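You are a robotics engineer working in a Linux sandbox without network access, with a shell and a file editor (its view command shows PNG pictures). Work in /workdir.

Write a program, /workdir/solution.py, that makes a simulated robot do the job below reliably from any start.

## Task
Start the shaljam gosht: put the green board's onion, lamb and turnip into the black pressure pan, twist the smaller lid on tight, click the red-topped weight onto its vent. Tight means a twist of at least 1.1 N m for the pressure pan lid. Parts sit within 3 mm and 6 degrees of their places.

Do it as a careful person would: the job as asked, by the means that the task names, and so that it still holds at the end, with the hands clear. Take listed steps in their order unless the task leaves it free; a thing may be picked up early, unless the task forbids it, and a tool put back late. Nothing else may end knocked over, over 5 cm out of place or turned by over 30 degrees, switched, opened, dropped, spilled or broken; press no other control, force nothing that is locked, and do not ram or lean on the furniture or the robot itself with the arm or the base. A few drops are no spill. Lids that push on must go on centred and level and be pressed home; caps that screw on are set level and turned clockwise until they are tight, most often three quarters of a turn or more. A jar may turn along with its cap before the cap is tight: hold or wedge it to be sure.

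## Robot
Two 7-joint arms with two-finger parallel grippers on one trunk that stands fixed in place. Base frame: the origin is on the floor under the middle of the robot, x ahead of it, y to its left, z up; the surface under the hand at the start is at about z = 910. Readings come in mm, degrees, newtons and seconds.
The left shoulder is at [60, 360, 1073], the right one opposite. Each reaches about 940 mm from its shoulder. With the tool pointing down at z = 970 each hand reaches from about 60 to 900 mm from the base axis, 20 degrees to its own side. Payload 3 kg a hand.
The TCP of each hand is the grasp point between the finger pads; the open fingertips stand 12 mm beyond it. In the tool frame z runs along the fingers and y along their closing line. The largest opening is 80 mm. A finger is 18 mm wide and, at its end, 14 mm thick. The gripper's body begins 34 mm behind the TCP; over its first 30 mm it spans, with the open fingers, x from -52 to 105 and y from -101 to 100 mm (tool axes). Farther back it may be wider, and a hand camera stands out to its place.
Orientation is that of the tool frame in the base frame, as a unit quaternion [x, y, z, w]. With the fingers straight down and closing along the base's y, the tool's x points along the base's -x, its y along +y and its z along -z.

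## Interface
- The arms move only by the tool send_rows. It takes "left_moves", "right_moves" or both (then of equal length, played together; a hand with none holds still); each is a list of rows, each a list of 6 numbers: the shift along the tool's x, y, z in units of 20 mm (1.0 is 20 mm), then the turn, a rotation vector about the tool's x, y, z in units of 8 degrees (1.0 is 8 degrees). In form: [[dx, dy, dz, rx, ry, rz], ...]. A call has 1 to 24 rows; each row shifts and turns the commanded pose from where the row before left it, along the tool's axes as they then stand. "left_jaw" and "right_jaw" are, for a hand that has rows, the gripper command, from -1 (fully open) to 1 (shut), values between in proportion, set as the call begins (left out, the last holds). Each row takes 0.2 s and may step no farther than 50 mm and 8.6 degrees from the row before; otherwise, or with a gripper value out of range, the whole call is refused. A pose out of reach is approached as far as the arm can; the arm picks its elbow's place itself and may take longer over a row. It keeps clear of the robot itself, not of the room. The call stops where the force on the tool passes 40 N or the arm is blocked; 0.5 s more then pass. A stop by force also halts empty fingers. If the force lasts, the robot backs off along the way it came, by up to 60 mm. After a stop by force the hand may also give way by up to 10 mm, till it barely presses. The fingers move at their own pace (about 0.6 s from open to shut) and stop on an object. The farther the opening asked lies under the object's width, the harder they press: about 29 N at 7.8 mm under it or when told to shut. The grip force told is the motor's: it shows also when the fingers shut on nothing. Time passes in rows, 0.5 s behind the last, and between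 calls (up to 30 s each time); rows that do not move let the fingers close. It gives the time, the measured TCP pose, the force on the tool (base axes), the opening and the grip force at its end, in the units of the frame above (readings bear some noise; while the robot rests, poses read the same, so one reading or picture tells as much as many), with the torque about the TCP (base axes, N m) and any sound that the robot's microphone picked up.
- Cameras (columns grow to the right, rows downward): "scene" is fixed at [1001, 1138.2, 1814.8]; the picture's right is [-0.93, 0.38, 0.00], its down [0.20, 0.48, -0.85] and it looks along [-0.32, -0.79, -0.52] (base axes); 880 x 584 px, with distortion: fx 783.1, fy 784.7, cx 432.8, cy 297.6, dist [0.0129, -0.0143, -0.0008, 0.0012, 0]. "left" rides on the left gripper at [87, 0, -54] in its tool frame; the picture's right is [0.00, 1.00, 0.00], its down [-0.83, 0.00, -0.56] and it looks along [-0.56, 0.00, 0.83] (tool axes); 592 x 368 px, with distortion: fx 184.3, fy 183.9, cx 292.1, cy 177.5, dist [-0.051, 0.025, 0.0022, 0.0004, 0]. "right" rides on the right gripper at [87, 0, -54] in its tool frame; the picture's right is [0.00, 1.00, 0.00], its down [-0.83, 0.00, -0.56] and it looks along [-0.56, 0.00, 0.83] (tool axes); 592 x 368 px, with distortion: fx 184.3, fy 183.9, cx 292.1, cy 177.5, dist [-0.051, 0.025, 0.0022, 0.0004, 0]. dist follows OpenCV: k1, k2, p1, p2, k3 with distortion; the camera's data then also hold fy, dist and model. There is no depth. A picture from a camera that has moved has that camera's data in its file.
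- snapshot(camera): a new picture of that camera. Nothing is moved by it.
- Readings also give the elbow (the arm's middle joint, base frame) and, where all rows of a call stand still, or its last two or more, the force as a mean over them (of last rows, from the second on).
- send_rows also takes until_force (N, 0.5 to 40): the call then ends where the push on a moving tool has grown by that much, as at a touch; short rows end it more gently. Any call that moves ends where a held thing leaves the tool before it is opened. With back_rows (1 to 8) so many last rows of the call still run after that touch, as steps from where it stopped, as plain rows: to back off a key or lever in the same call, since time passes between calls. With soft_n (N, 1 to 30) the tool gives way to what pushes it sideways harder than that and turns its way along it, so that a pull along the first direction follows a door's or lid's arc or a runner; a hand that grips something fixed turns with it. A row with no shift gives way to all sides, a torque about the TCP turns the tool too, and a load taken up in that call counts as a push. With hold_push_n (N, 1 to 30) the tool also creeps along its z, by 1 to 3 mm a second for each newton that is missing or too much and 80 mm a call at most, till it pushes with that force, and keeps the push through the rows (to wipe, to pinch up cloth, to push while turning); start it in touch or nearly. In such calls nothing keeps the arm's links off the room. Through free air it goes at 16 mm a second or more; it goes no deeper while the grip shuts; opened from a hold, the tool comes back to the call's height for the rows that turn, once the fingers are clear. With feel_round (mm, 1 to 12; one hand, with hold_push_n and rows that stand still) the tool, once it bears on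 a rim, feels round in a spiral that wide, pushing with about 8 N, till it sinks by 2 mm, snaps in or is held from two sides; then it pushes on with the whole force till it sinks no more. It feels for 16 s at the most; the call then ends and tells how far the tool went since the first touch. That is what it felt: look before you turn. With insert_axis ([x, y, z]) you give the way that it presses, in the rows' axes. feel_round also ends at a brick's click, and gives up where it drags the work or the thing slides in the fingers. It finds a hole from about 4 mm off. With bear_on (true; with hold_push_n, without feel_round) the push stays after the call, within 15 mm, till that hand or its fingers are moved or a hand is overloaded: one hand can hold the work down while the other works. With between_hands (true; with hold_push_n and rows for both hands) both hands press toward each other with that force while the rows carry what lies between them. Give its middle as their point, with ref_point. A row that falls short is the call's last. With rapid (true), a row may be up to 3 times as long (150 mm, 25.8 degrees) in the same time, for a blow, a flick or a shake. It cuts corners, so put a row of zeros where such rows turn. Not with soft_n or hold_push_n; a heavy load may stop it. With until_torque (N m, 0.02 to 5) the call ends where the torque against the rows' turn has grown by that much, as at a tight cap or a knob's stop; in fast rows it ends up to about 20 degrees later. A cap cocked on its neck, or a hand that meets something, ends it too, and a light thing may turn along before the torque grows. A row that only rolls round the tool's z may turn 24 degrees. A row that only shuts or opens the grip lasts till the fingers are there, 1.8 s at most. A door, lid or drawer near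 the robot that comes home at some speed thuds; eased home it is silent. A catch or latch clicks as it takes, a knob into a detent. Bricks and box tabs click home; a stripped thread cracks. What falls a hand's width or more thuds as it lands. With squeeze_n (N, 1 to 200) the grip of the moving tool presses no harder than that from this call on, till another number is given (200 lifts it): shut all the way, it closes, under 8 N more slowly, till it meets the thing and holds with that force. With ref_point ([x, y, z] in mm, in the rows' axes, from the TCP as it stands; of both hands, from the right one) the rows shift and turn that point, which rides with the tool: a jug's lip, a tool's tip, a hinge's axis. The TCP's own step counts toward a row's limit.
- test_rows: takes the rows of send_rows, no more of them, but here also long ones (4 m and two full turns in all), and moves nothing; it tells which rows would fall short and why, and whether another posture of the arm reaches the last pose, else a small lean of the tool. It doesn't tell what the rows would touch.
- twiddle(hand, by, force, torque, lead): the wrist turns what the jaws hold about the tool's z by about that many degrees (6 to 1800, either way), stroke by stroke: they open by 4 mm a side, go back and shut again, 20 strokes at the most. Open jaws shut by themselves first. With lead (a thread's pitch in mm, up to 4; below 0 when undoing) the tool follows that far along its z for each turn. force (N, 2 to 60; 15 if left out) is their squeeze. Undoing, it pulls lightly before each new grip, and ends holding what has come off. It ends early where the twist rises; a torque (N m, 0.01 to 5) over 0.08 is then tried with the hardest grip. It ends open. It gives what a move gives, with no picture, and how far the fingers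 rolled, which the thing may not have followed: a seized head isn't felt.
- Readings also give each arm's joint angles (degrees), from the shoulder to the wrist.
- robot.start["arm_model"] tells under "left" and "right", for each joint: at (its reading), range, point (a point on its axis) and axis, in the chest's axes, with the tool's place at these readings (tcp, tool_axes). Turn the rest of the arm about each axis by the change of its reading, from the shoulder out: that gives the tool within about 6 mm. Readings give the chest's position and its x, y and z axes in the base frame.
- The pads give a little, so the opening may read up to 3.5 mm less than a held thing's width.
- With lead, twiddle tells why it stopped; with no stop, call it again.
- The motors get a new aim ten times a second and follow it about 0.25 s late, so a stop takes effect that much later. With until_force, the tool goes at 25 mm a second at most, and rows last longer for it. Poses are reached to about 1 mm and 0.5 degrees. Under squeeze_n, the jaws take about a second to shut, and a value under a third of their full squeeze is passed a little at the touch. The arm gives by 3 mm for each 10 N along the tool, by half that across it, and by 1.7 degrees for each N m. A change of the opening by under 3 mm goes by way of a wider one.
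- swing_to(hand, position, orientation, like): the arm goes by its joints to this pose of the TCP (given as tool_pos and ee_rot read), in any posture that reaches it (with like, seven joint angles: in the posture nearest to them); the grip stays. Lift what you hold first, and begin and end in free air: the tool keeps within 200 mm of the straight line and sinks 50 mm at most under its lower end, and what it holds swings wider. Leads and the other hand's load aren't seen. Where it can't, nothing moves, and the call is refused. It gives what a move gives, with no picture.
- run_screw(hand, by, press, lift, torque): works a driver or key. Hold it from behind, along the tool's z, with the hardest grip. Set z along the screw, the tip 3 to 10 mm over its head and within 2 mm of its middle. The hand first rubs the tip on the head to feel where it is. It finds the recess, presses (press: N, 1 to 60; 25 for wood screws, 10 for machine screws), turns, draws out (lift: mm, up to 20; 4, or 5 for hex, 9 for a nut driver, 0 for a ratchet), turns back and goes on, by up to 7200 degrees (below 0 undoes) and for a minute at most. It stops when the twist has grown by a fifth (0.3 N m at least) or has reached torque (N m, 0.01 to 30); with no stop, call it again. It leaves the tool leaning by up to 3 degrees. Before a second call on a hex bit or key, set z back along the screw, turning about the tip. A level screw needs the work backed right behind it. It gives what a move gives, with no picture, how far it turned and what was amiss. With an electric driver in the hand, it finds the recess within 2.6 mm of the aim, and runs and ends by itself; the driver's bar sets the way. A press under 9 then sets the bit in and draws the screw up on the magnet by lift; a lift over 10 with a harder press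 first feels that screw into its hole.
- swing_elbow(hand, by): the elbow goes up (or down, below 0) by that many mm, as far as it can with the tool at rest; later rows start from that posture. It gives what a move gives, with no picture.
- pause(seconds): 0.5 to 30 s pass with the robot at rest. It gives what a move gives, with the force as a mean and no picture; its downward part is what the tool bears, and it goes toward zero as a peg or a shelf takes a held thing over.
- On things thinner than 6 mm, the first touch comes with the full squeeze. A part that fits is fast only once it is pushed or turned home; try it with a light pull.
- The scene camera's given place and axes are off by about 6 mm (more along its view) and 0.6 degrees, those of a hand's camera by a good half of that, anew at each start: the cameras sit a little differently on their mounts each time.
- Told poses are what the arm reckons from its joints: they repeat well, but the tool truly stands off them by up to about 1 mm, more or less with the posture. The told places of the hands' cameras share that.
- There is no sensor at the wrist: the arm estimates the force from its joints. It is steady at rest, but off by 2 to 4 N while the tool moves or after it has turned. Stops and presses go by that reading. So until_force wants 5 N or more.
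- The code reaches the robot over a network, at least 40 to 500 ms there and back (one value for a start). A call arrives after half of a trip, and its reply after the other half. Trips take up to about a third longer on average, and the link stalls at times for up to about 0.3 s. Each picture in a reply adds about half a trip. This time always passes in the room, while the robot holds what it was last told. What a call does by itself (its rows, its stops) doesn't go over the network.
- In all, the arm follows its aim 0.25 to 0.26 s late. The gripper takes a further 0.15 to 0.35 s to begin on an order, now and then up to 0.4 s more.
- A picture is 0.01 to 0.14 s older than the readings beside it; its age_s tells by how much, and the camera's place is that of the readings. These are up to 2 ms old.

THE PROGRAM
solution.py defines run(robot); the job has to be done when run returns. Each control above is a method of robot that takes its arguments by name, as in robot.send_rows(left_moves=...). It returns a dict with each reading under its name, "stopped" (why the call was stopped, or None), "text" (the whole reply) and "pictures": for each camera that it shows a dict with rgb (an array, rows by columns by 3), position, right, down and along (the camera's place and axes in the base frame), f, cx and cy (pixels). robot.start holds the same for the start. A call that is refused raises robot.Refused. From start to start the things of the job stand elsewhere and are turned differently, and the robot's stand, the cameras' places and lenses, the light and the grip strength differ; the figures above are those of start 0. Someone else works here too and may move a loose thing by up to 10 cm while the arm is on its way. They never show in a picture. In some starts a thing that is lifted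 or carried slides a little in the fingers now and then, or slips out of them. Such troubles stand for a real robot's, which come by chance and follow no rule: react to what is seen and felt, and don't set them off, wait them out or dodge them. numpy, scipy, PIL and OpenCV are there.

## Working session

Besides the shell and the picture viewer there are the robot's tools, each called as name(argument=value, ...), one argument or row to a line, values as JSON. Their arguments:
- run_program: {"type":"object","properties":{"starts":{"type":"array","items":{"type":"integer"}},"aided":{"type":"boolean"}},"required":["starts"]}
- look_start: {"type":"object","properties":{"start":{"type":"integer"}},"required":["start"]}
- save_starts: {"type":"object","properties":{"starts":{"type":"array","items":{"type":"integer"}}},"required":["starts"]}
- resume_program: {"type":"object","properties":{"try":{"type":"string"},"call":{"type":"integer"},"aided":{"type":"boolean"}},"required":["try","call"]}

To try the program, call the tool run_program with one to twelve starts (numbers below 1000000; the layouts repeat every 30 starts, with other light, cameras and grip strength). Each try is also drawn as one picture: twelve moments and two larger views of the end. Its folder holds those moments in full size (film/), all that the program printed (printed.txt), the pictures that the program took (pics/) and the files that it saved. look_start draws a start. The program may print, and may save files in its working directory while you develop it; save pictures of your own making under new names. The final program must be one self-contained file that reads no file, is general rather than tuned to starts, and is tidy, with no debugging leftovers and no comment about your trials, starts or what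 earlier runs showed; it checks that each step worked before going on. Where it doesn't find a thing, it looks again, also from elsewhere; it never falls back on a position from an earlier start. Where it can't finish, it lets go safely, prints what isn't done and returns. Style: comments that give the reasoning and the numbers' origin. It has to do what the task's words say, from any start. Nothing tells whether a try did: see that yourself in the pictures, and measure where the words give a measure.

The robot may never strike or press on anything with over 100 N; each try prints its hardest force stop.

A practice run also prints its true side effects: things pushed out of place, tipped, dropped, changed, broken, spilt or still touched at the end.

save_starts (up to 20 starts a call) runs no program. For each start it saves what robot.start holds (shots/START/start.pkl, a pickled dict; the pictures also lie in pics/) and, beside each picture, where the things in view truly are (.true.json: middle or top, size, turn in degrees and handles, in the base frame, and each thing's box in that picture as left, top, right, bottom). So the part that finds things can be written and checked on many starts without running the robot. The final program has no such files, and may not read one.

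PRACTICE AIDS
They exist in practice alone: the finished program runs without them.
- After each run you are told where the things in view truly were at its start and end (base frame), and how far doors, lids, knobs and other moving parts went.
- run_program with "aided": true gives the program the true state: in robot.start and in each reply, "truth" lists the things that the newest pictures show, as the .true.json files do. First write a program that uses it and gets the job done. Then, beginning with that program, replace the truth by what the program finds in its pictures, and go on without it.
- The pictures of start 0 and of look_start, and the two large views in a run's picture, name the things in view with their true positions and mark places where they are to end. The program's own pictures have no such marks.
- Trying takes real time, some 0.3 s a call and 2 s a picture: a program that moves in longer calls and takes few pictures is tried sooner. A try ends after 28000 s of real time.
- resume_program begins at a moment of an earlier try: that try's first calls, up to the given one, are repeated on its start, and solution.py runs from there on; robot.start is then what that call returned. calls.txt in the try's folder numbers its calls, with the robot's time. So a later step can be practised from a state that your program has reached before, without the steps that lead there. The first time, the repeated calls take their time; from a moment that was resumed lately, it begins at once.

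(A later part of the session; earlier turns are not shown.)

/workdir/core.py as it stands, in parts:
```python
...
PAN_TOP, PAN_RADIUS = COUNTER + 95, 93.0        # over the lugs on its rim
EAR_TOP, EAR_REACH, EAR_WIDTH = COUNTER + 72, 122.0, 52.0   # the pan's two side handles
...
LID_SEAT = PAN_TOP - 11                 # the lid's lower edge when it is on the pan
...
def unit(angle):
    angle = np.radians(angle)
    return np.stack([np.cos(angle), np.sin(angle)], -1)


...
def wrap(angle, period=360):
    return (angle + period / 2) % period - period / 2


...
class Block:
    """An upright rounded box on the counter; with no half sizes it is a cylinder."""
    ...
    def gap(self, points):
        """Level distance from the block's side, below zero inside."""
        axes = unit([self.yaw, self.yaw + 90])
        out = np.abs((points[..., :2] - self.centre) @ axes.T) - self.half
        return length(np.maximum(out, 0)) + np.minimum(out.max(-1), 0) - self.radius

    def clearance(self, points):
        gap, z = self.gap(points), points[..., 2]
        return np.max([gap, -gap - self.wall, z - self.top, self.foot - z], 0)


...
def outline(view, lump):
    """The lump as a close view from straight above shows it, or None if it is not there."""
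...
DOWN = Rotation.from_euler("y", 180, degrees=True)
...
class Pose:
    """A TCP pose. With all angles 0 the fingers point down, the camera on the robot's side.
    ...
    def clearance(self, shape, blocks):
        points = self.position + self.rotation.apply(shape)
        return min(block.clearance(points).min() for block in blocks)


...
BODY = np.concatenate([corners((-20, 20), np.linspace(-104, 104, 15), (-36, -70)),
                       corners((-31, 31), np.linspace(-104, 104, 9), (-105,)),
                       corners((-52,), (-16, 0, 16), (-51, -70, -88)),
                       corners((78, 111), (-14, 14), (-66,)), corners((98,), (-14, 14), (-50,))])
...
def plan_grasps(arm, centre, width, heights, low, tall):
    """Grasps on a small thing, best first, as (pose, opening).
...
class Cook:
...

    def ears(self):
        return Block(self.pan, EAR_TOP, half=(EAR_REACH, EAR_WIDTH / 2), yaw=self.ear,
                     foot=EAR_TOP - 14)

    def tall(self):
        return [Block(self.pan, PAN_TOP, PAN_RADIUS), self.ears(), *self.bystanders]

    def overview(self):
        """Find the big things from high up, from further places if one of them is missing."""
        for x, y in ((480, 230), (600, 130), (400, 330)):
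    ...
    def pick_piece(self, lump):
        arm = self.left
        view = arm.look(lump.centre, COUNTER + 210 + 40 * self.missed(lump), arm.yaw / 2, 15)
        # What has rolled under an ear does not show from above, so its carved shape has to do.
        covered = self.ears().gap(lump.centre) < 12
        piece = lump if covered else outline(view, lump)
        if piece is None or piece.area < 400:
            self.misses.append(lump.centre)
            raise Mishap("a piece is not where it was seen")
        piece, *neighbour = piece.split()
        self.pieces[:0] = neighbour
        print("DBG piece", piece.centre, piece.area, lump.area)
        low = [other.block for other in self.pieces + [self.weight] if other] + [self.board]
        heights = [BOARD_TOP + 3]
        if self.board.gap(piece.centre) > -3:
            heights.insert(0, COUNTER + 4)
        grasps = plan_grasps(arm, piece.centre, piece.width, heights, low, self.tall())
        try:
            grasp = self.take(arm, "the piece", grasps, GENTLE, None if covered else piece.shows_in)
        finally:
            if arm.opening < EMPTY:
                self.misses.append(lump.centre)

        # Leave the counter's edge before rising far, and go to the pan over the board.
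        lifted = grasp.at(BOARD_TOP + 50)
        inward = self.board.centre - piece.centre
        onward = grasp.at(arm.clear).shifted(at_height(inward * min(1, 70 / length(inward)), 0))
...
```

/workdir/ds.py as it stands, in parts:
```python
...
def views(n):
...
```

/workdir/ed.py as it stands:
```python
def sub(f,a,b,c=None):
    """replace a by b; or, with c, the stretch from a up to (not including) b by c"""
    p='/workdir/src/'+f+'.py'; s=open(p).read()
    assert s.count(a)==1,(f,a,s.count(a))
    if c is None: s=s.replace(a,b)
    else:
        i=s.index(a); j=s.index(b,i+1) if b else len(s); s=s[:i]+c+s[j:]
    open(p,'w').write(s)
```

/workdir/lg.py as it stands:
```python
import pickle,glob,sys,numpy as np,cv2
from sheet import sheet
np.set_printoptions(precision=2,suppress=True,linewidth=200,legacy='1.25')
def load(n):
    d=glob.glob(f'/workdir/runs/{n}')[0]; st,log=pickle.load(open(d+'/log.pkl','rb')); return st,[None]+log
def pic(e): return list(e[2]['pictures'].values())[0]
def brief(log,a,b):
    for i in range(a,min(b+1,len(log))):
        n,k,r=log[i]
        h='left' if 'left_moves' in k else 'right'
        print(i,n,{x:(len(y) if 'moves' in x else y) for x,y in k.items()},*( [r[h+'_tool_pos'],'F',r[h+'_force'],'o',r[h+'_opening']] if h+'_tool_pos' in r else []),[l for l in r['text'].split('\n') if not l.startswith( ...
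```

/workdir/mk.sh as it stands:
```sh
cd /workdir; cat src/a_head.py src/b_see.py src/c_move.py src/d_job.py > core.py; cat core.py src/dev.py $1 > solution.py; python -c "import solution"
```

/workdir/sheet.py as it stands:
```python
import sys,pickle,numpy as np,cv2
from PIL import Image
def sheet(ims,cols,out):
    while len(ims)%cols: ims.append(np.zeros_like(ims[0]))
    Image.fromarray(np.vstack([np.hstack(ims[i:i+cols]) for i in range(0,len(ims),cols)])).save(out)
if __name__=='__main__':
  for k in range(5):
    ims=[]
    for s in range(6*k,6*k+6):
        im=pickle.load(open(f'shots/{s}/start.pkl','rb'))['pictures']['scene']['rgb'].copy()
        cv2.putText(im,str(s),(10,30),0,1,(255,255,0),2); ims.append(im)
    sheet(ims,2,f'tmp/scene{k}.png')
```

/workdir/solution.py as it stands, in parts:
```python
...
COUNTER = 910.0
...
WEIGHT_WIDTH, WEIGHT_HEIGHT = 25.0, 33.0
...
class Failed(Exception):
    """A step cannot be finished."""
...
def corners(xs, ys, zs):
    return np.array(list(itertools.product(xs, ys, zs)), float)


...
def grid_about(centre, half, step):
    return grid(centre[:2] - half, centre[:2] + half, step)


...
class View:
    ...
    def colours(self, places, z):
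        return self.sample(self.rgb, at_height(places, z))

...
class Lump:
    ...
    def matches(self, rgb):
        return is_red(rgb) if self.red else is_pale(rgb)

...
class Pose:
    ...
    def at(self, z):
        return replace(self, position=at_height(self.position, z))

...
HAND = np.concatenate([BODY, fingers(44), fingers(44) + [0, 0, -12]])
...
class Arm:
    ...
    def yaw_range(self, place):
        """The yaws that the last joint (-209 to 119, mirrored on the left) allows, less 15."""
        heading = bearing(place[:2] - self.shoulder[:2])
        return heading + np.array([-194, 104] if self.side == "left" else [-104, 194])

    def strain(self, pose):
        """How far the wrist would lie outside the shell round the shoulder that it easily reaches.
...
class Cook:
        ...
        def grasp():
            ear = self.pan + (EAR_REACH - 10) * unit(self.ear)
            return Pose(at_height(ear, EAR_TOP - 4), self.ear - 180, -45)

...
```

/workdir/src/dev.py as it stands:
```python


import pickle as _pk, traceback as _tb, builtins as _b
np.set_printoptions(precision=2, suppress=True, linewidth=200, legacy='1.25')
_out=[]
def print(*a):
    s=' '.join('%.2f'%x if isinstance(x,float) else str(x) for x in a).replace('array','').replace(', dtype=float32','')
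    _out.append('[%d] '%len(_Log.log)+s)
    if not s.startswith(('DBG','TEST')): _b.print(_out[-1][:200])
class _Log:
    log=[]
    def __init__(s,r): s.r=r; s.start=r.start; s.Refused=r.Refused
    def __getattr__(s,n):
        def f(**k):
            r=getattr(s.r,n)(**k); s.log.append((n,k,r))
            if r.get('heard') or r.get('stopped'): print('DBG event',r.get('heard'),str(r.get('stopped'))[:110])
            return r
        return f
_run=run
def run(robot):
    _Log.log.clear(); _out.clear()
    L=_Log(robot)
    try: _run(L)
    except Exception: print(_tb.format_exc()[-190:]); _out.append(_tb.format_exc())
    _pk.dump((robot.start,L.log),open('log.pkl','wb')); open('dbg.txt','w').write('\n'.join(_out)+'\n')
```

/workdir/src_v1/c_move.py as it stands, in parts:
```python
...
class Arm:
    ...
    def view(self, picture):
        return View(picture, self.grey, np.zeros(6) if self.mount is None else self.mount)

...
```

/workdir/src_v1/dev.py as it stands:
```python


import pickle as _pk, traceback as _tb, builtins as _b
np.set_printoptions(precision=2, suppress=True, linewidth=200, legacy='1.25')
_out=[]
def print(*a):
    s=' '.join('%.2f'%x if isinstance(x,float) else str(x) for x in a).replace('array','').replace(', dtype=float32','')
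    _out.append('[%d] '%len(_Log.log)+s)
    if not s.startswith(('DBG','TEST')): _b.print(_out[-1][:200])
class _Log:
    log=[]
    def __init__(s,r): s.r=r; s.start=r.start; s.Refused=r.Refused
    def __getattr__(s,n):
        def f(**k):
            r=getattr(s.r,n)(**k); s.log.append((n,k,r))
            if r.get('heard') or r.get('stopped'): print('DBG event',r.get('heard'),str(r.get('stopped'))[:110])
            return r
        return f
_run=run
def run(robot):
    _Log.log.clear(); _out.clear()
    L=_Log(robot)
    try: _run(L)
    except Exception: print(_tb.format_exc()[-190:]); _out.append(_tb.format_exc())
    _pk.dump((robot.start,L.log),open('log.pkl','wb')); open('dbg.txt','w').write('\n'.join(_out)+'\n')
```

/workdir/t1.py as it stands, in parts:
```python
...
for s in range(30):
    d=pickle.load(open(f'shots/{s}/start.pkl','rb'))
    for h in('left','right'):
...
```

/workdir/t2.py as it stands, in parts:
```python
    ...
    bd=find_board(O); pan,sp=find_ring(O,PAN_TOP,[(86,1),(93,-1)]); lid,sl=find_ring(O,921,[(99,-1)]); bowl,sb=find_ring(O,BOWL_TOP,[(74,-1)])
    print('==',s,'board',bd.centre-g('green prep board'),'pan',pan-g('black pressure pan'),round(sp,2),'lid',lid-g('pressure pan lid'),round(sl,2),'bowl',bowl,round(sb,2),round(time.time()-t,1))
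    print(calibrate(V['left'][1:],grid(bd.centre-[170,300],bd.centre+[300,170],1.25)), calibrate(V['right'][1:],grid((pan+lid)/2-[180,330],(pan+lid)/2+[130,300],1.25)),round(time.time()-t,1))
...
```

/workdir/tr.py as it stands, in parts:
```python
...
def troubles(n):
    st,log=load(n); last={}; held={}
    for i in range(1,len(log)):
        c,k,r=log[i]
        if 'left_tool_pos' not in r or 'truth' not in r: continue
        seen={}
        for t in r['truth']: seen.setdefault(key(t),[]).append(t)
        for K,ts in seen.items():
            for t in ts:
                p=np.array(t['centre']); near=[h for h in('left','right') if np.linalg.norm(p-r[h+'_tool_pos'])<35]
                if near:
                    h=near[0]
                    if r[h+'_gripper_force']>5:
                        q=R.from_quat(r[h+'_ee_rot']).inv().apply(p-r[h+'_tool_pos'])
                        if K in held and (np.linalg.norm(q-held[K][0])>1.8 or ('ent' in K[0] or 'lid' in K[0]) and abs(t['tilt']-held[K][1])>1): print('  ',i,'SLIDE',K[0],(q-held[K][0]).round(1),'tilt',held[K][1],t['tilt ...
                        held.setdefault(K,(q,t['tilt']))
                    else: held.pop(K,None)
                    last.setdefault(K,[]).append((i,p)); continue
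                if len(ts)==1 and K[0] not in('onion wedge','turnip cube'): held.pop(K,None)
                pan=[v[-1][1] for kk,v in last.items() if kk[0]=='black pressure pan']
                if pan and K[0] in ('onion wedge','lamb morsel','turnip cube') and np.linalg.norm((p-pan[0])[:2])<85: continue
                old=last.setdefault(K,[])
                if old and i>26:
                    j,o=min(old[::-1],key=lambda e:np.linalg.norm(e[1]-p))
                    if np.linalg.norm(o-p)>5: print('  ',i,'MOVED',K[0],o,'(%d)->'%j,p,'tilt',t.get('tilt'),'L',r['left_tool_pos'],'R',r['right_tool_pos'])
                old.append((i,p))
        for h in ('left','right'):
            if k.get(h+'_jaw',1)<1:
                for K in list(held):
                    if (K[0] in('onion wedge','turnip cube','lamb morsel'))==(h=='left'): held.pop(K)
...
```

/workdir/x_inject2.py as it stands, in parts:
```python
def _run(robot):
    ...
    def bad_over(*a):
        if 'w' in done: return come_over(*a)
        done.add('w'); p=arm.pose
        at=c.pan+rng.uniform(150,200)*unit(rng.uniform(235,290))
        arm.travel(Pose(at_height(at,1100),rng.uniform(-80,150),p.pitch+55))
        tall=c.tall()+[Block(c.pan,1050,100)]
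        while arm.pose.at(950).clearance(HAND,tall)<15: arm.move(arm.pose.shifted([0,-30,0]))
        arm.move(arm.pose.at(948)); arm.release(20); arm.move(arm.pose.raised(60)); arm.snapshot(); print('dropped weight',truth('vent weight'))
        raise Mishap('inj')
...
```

```bash
cd /workdir && python - <<'E'
from ed import sub
sub('d_job','''    def ears(self):
        return Block(self.pan, EAR_TOP, half=(EAR_REACH, EAR_WIDTH / 2), yaw=self.ear,
                     foot=EAR_TOP - 14)

    def tall(self):
        return [Block(self.pan, PAN_TOP, PAN_RADIUS), self.ears(), *self.bystanders]
''','''    def tall(self):
        ears = Block(self.pan, EAR_TOP, half=(EAR_REACH, EAR_WIDTH / 2), yaw=self.ear,
                     foot=EAR_TOP - 14)
        return [Block(self.pan, PAN_TOP, PAN_RADIUS), ears, *self.bystanders]
''')
sub('d_job','''        # What has rolled under an ear does not show from above, so its carved shape has to do.
        covered = self.ears().gap(lump.centre) < 12
        piece = lump if covered else outline(view, lump)
''','''        piece = outline(view, lump)
''')
sub('d_job','GENTLE, None if covered else piece.shows_in)','GENTLE, piece.shows_in)')
E
sh mk.sh; cat > t16.py <<'E'
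from lg import *
from core import *
for n,i,pan,ear in (('020_start217',217,(453,-14),86),('020_start150',121,(517,-99),87)):
    st,log=load(n); r=log[i][2]
    a=(Rotation.from_quat(r['left_ee_rot'])*DOWN.inv()).as_euler('ZYX',degrees=True); p=Pose(np.array(r['left_tool_pos']),*a)
    print(p,r['left_force'],r['left_torque'],p.clearance(BODY,[Block(np.array(pan),EAR_TOP,half=(122,26),yaw=ear)]))
E
python t16.py; python - <<'E'
import json
d=json.load(open('/workdir/shots/0/pics/000_left.true.json')); print(str(d)[:900])
E
```

```text
Pose(position=array([361.9, 103.4, 947.8]), yaw=-86.51408824555044, pitch=-0.1669769569806524, roll=0.1571149487526648) [-0.8, 0.9, -0.5] [-0.18, -0.03, 0.05] 2.0617008156847305
Pose(position=array([409.2,  60.6, 943.3]), yaw=61.33816101734784, pitch=-0.06189647544083979, roll=-0.5696864284876806) [-2.3, 2.5, 0.2] [-0.29, -0.3, -0.05] 4.849815778281254
{'time_s': 0.0, 'things': [{'name': 'black pressure pan', 'centre': [517.0, -99.0, 958.0], 'size': [244.0, 186.0, 95.0], 'yaw': 87.0, 'tilt': 0, 'foot_top_z': [910.0, 1005.0], 'handles': [[512.0, -207.0, 975.0], [522.0, 9.0, 975.0]], 'box': [-26, 26, 165, 154]}, {'name': 'onion wedge', 'centre': [426.0, 332.0, 932.0], 'size': [29.0, 28.0, 27.0], 'yaw': -58.0, 'tilt': 0, 'foot_top_z': [919.0, 946.0], 'box': [315, 28, 337, 55]}, {'name': 'onion wedge', 'centre': [552.0, 308.0, 932.0], 'size': [29.0, 26.0, 27.0], 'yaw': 8.0, 'tilt': 0, 'foot_top_z': [919.0, 946.0], 'box': [303, 105, 316, 123]}, {'name': 'onion wedge', 'centre': [610.0, 141.0, 928.0], 'size': [29.0, 26.0, 27.0], 'yaw': -140.0, 'tilt': 18, 'foot_top_z': [909.0, 947.0], 'box': [227, 129, 244, 148]}, {'name': 'lamb morsel', 'centre': [486.0, 350.0, 932.0], 'size': [34.0, 29.0, 27.0], 'yaw': 16.0, 'tilt': 0, 'foot_top_z': [919.0
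```

```bash
cd /workdir && python - <<'E'
from ed import sub
sub('a_head','''        gap, z = self.gap(points), points[..., 2]
        return np.max([gap, -gap - self.wall, z - self.top, self.foot - z], 0)
''','''        """The space under an overhang does not count as free: the hand comes from above."""
        gap = self.gap(points)
        return np.max([gap, -gap - self.wall, points[..., 2] - self.top], 0)
''')
E
sh mk.sh; cat > t17.py <<'E'
import pickle,json,sys
from core import *
class R: pass
for s in map(int,sys.argv[1:]):
    st=pickle.load(open(f'shots/{s}/start.pkl','rb')); T={}
    for c in ('left','right','scene'):
        for t in json.load(open(f'shots/{s}/pics/000_{c}.true.json'))['things']: T[(t['name'],tuple(t['centre']))]=t
    T=list(T.values()); g=lambda n:[t for t in T if t['name']==n]
    r=R(); r.start=st; c=Cook(r); xy=lambda t:np.array(t['centre'][:2])
    p=g('black pressure pan')[0]; c.pan=xy(p); c.ear=p['yaw']%180
    F=[t for t in T if t['name'] in ('onion wedge','lamb morsel','turnip cube')]
    F.sort(key=lambda t:'olt'.index(t['name'][0]))
    b=g('green prep board'); b=xy(b[0]) if b else xy(g('scrap bowl')[0])-[210,85] if g('scrap bowl') else xy(g('onion end')[0])-[189,85] if g('onion end') else np.mean([xy(t) for t in F],0)
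    c.board=Block(b,919,half=(100,140)); c.bystanders=[Block(b+[210,85],978,77),Block(b+[285,-332],950,120)]
    W=g('vent weight'); line=f'{s} n{len(F)}'
    for i,t in enumerate(F):
        w=lambda a:np.abs(unit(a-t['yaw']))@t['size'][:2]
        low=[Block(xy(o),947,19) for o in F[i+1:]+W]+[c.board]
        h=[922] if c.board.gap(xy(t))<-3 else [914,922]
        G=plan_grasps(c.left,xy(t),w,h,low,c.tall())
        if not G: line+=' NONE%s'%xy(t); continue
        P=G[0][0]; off=abs(wrap(P.yaw-t['yaw'],90)); room=P.clearance(BODY,c.tall())
        if off>8 or P.pitch or room<10: line+=' (%s off%d p%d room%d)'%(t['name'][0],off,P.pitch,room)
    if W:
        tall=c.tall()+[Block(c.pan,LID_SEAT+20,99)]; G=plan_grasps(c.right,xy(W[0]),lambda a:25,[921],[c.board],tall)
        line+=' W '+('p%d room%d'%(G[0][0].pitch,G[0][0].clearance(BODY,tall)) if G else 'NONE')
    print(line,flush=True)
E
(python t17.py $(seq 0 14) > o1.txt 2>&1 & python t17.py $(seq 15 29) > o2.txt 2>&1; wait); cat o1.txt o2.txt
```

```text
0 n11 (l off7 p12 room5) (t off1 p-12 room11) W p-24 room13
1 n11 (o off2 p24 room14) (l off0 p-12 room18) W p-24 room9
2 n11 W p-24 room14
3 n11 (o off1 p-12 room33) (t off2 p-24 room6) W p-12 room13
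4 n11 (l off1 p0 room9) W p-34 room10
5 n11 (l off0 p-12 room12) W p-12 room11
6 n11 (o off0 p12 room26) W p-12 room12
7 n11 (l off1 p12 room151) (l off0 p24 room8) (l off0 p-12 room19) (t off1 p-12 room6) W p-24 room12
8 n11 W p-24 room11
9 n11 (o off1 p12 room176) (o off2 p24 room144) (l off1 p12 room111) (t off0 p-12 room24) W p0 room16
10 n11 W p-24 room11
11 n11 (o off26 p-24 room10) W p-12 room12
12 n11 (o off1 p12 room87) (o off1 p-12 room14) (t off10 p-24 room12) W p-12 room15
13 n11 (t off1 p-24 room14) W p-24 room12
14 n11 (o off1 p-12 room18) W p-12 room12
15 n11 W p0 room13
16 n11 (o off33 p-24 room6) W p-12 room9
17 n11 (o off0 p-12 room14) (t off0 p-12 room18) W p0 room19
18 n11 W p0 room15
19 n11 (o off3 p-12 room7) (t off1 p12 room18) W p-12 room13
20 n11 (o off1 p-12 room23) W p-24 room11
21 n11 (l off0 p12 room26) (t off0 p0 room9) W p-12 room13
22 n11 (o off1 p0 room9) W p0 room12
23 n11 (l off2 p-12 room13) (l off1 p-12 room18) (t off0 p-12 room18) W p-12 room15
24 n11 (o off1 p-12 room14) (l off1 p-12 room15) W p0 room14
25 n11 W p-12 room13
26 n11 (l off0 p0 room8) (t off1 p-12 room18) (t off0 p-12 room15) W p-12 room13
27 n11 (l off1 p0 room7) (l off0 p0 room9) W p-24 room9
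28 n11 (t off0 p-24 room7) W p-12 room13
29 n11 (t off0 p-12 room14) W p0 room13
```

```bash
cd /workdir && cat > final.sh <<'E'
cd /workdir; cat src/a_head.py src/b_see.py src/c_move.py src/d_job.py | grep -v 'print("DBG' > solution.py; python -c "import solution"
awk 'length>100{print FILENAME": "FNR": "length": "$0}' solution.py
python - <<'P'
import re,collections
s=open('/workdir/solution.py').read()
c=collections.Counter(re.findall(r'[A-Za-z_]\w*',s))
print('once:',[n for n in set(re.findall(r'\b[A-Z][A-Z_]+\b',s))|set(re.findall(r'def (\w+)',s))|set(re.findall(r'self\.(\w+)',s)) if c[n]<2])
P
E
sh final.sh; python -m pyflakes solution.py 2>&1 | head; wc -l solution.py; cat runs/016_start181/dbg.txt | grep -E "twist|seat|vent|pressed|event" | cut -c1-140
```

```text
solution.py: 199: 101:     """Excess green, which warm or cold light leaves alone: 0.04 on floor and steel, 0.18 on food."""
solution.py: 401: 101:     A model of the bright disc with its dark bar is moved till it fits all views. None if it doesn't.
solution.py: 405: 104:     beside = np.concatenate([corners(along, (-17, 17), (0,)), corners((-46, 46), along[::2] / 5, (0,))])
solution.py: 422: 101:     best = differential_evolution(misfit, bounds, strategy="randtobest1bin", popsize=80, maxiter=200,
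solution.py: 463: 102:         return self.matches(view.colours(grid_about(self.centre, 5, 1), COUNTER + 24)[0]).mean() > 0.5
solution.py: 1203: 101:         """A view from straight over the weight, and its cap; if it is gone, search round the pan."""
solution.py: 1241: 105:                                  lambda angle: np.abs(unit(angle - top)) @ [WEIGHT_HEIGHT, WEIGHT_WIDTH],
solution.py: 1255: 106:         return min(seats, key=lambda seat: arm.strain(seat.at(arm.clear)) + abs(seat.yaw - grasp.yaw) / 50
once: ['BORDER_REPLICATE', 'BORDER_CONSTANT', 'INTER_LINEAR', 'TM_CCOEFF_NORMED']
python3.13: No module named pyflakes
1304 solution.py
[216] DBG vent 83.26
[240] DBG vent 81.02
[259] DBG event None stopped in row 19 (right hand): the force on the tool changed by as much as was asked; the commanded pose now 
[259] DBG seat [0.29 0.92 1.3 ]
[261] DBG twist 60 0.26 21.80 [-7.3 -2.3  6.4]
[262] DBG twist 64 0.42 21.80 [-4.9 -1.5  2.2]
[263] DBG twist 67 0.46 21.80 [-6.5 -3.1  2. ]
[264] DBG twist 71 0.66 21.80 [-7.8 -3.8  2.6]
[265] DBG twist 75 0.72 21.80 [-8.  -4.3  3.9]
[266] DBG twist 78 0.89 22.10 [-7.5 -5.9  1.1]
[267] DBG twist 82 0.93 22.60 [-7.8 -3.1  1.9]
[268] DBG twist 86 0.96 23.50 [-8.  -3.9  1.5]
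[269] DBG twist 90 0.99 24.20 [-9.  -4.8  1.6]
[270] DBG twist 94 1.04 25.20 [-7.4 -3.5  3.3]
[271] DBG twist 98 0.81 25.90 [-9.1 -6.9  1.4]
[272] DBG twist 102 0.97 26.20 [-9.2 -4.   1.7]
[273] DBG twist 105 1.09 26.90 [-8.7 -3.1  1.5]
[274] DBG twist 109 1.30 28.80 [-10.2  -3.4   0.3]
[275] DBG twist 113 1.53 30.50 [-9.4 -4.2  1.5]
[276] DBG twist 117 1.75 32.20 [-11.   -3.1   0.3]
[277] DBG twist 120 1.90 34.30 [-13.7  -5.5  -0.4]
[286] DBG vent -175.49
[286] DBG cap on vent 59 [-23.39 -12.34]
[298] DBG event snap None
[298] DBG on vent [ 0.12  0.88 -0.4 ] snap 2.33
[299] DBG pressed [ 0.12  0.88 -0.4 ] snap
[303] DBG vent -175.26
[303] DBG cap on vent 403 [1.06 0.13]
[305] The pan is closed tight and the weight is on its vent.
```

```bash
cd /workdir && python - <<'E'
from ed import sub
sub('b_see','"""Excess green, which warm or cold light leaves alone: 0.04 on floor and steel, 0.18 on food."""','"""Excess green, which the light\'s tint leaves alone: 0.04 on floor and steel, 0.18 on food."""')
sub('b_see','''    A model of the bright disc with its dark bar is moved till it fits all views. None if it doesn't.
''','''    A model of the bright disc with its dark bar is fitted to all views; a poor fit gives None.
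''')
sub('b_see','''    bar = np.concatenate([corners(along, (-7, 7), (0,)), corners((-36, 36), along[::2] / 5, (0,))])
    beside = np.concatenate([corners(along, (-17, 17), (0,)), corners((-46, 46), along[::2] / 5, (0,))])
''','''    across = along[::2] / 5
    bar = np.concatenate([corners(along, (-7, 7), (0,)), corners((-36, 36), across, (0,))])
    beside = np.concatenate([corners(along, (-17, 17), (0,)), corners((-46, 46), across, (0,))])
''')
sub('b_see','''popsize=80, maxiter=200,
                                  seed=1, polish=False, vectorized=True, updating="deferred")''','''popsize=80, seed=1,
                                  maxiter=200, polish=False, vectorized=True, updating="deferred")''')
sub('b_see','''        return self.matches(view.colours(grid_about(self.centre, 5, 1), COUNTER + 24)[0]).mean() > 0.5
''','''        rgb = view.colours(grid_about(self.centre, 5, 1), COUNTER + 24)[0]
        return self.matches(rgb).mean() > 0.5
''')
sub('d_job','''"""A view from straight over the weight, and its cap; if it is gone, search round the pan."""''','''"""A view from over the weight, and its cap; if it is gone, search round the pan."""''')
sub('d_job','''            grasps = plan_grasps(arm, cap.centre - 11 * unit(top),
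                                 lambda angle: np.abs(unit(angle - top)) @ [WEIGHT_HEIGHT, WEIGHT_WIDTH],
''','''            size = [WEIGHT_HEIGHT, WEIGHT_WIDTH]
            grasps = plan_grasps(arm, cap.centre - 11 * unit(top),
                                 lambda angle: np.abs(unit(angle - top)) @ size,
''')
sub('d_job','''        seats = [Pose(place, yaw, grasp.pitch) for yaw in np.arange(*arm.yaw_range(place), 4.0)]
        return min(seats, key=lambda seat: arm.strain(seat.at(arm.clear)) + abs(seat.yaw - grasp.yaw) / 50
                   + max(10 - seat.clearance(HAND, [bar]), 0))
''','''        seats = [Pose(place, yaw, grasp.pitch) for yaw in np.arange(*arm.yaw_range(place), 4.0)]

        def cost(seat):
            crowding = max(10 - seat.clearance(HAND, [bar]), 0)
            return arm.strain(seat.at(arm.clear)) + crowding + abs(seat.yaw - grasp.yaw) / 50

        return min(seats, key=cost)
''')
sub('d_job','''        if self.delivered < self.wanted:
            print(f"Only {self.delivered} of {self.wanted} pieces were let go in the pan. "
                  "No more can be found on the counter.")
''','''        print(f"{self.delivered} of {self.wanted} pieces were let go in the pan.")
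        if self.delivered < self.wanted:
            print("The rest cannot be found: it fell into the pan or out of sight.")
''')
sub('d_job','''            raise Failed(f"the lid took a twist of only {most:.1f} N m")
''','''            raise Failed(f"the lid took a twist of only {most:.1f} N m")
        print(f"The lid is tight: it took a twist of {most:.1f} N m.")
''')
sub('d_job','print("The pan is closed tight and the weight is on its vent.")','print("The weight is on its vent.")')
E
sh final.sh; grep -n "DBG\|TEST" solution.py
```

```text
once: ['BORDER_CONSTANT', 'BORDER_REPLICATE', 'TM_CCOEFF_NORMED', 'INTER_LINEAR']
```

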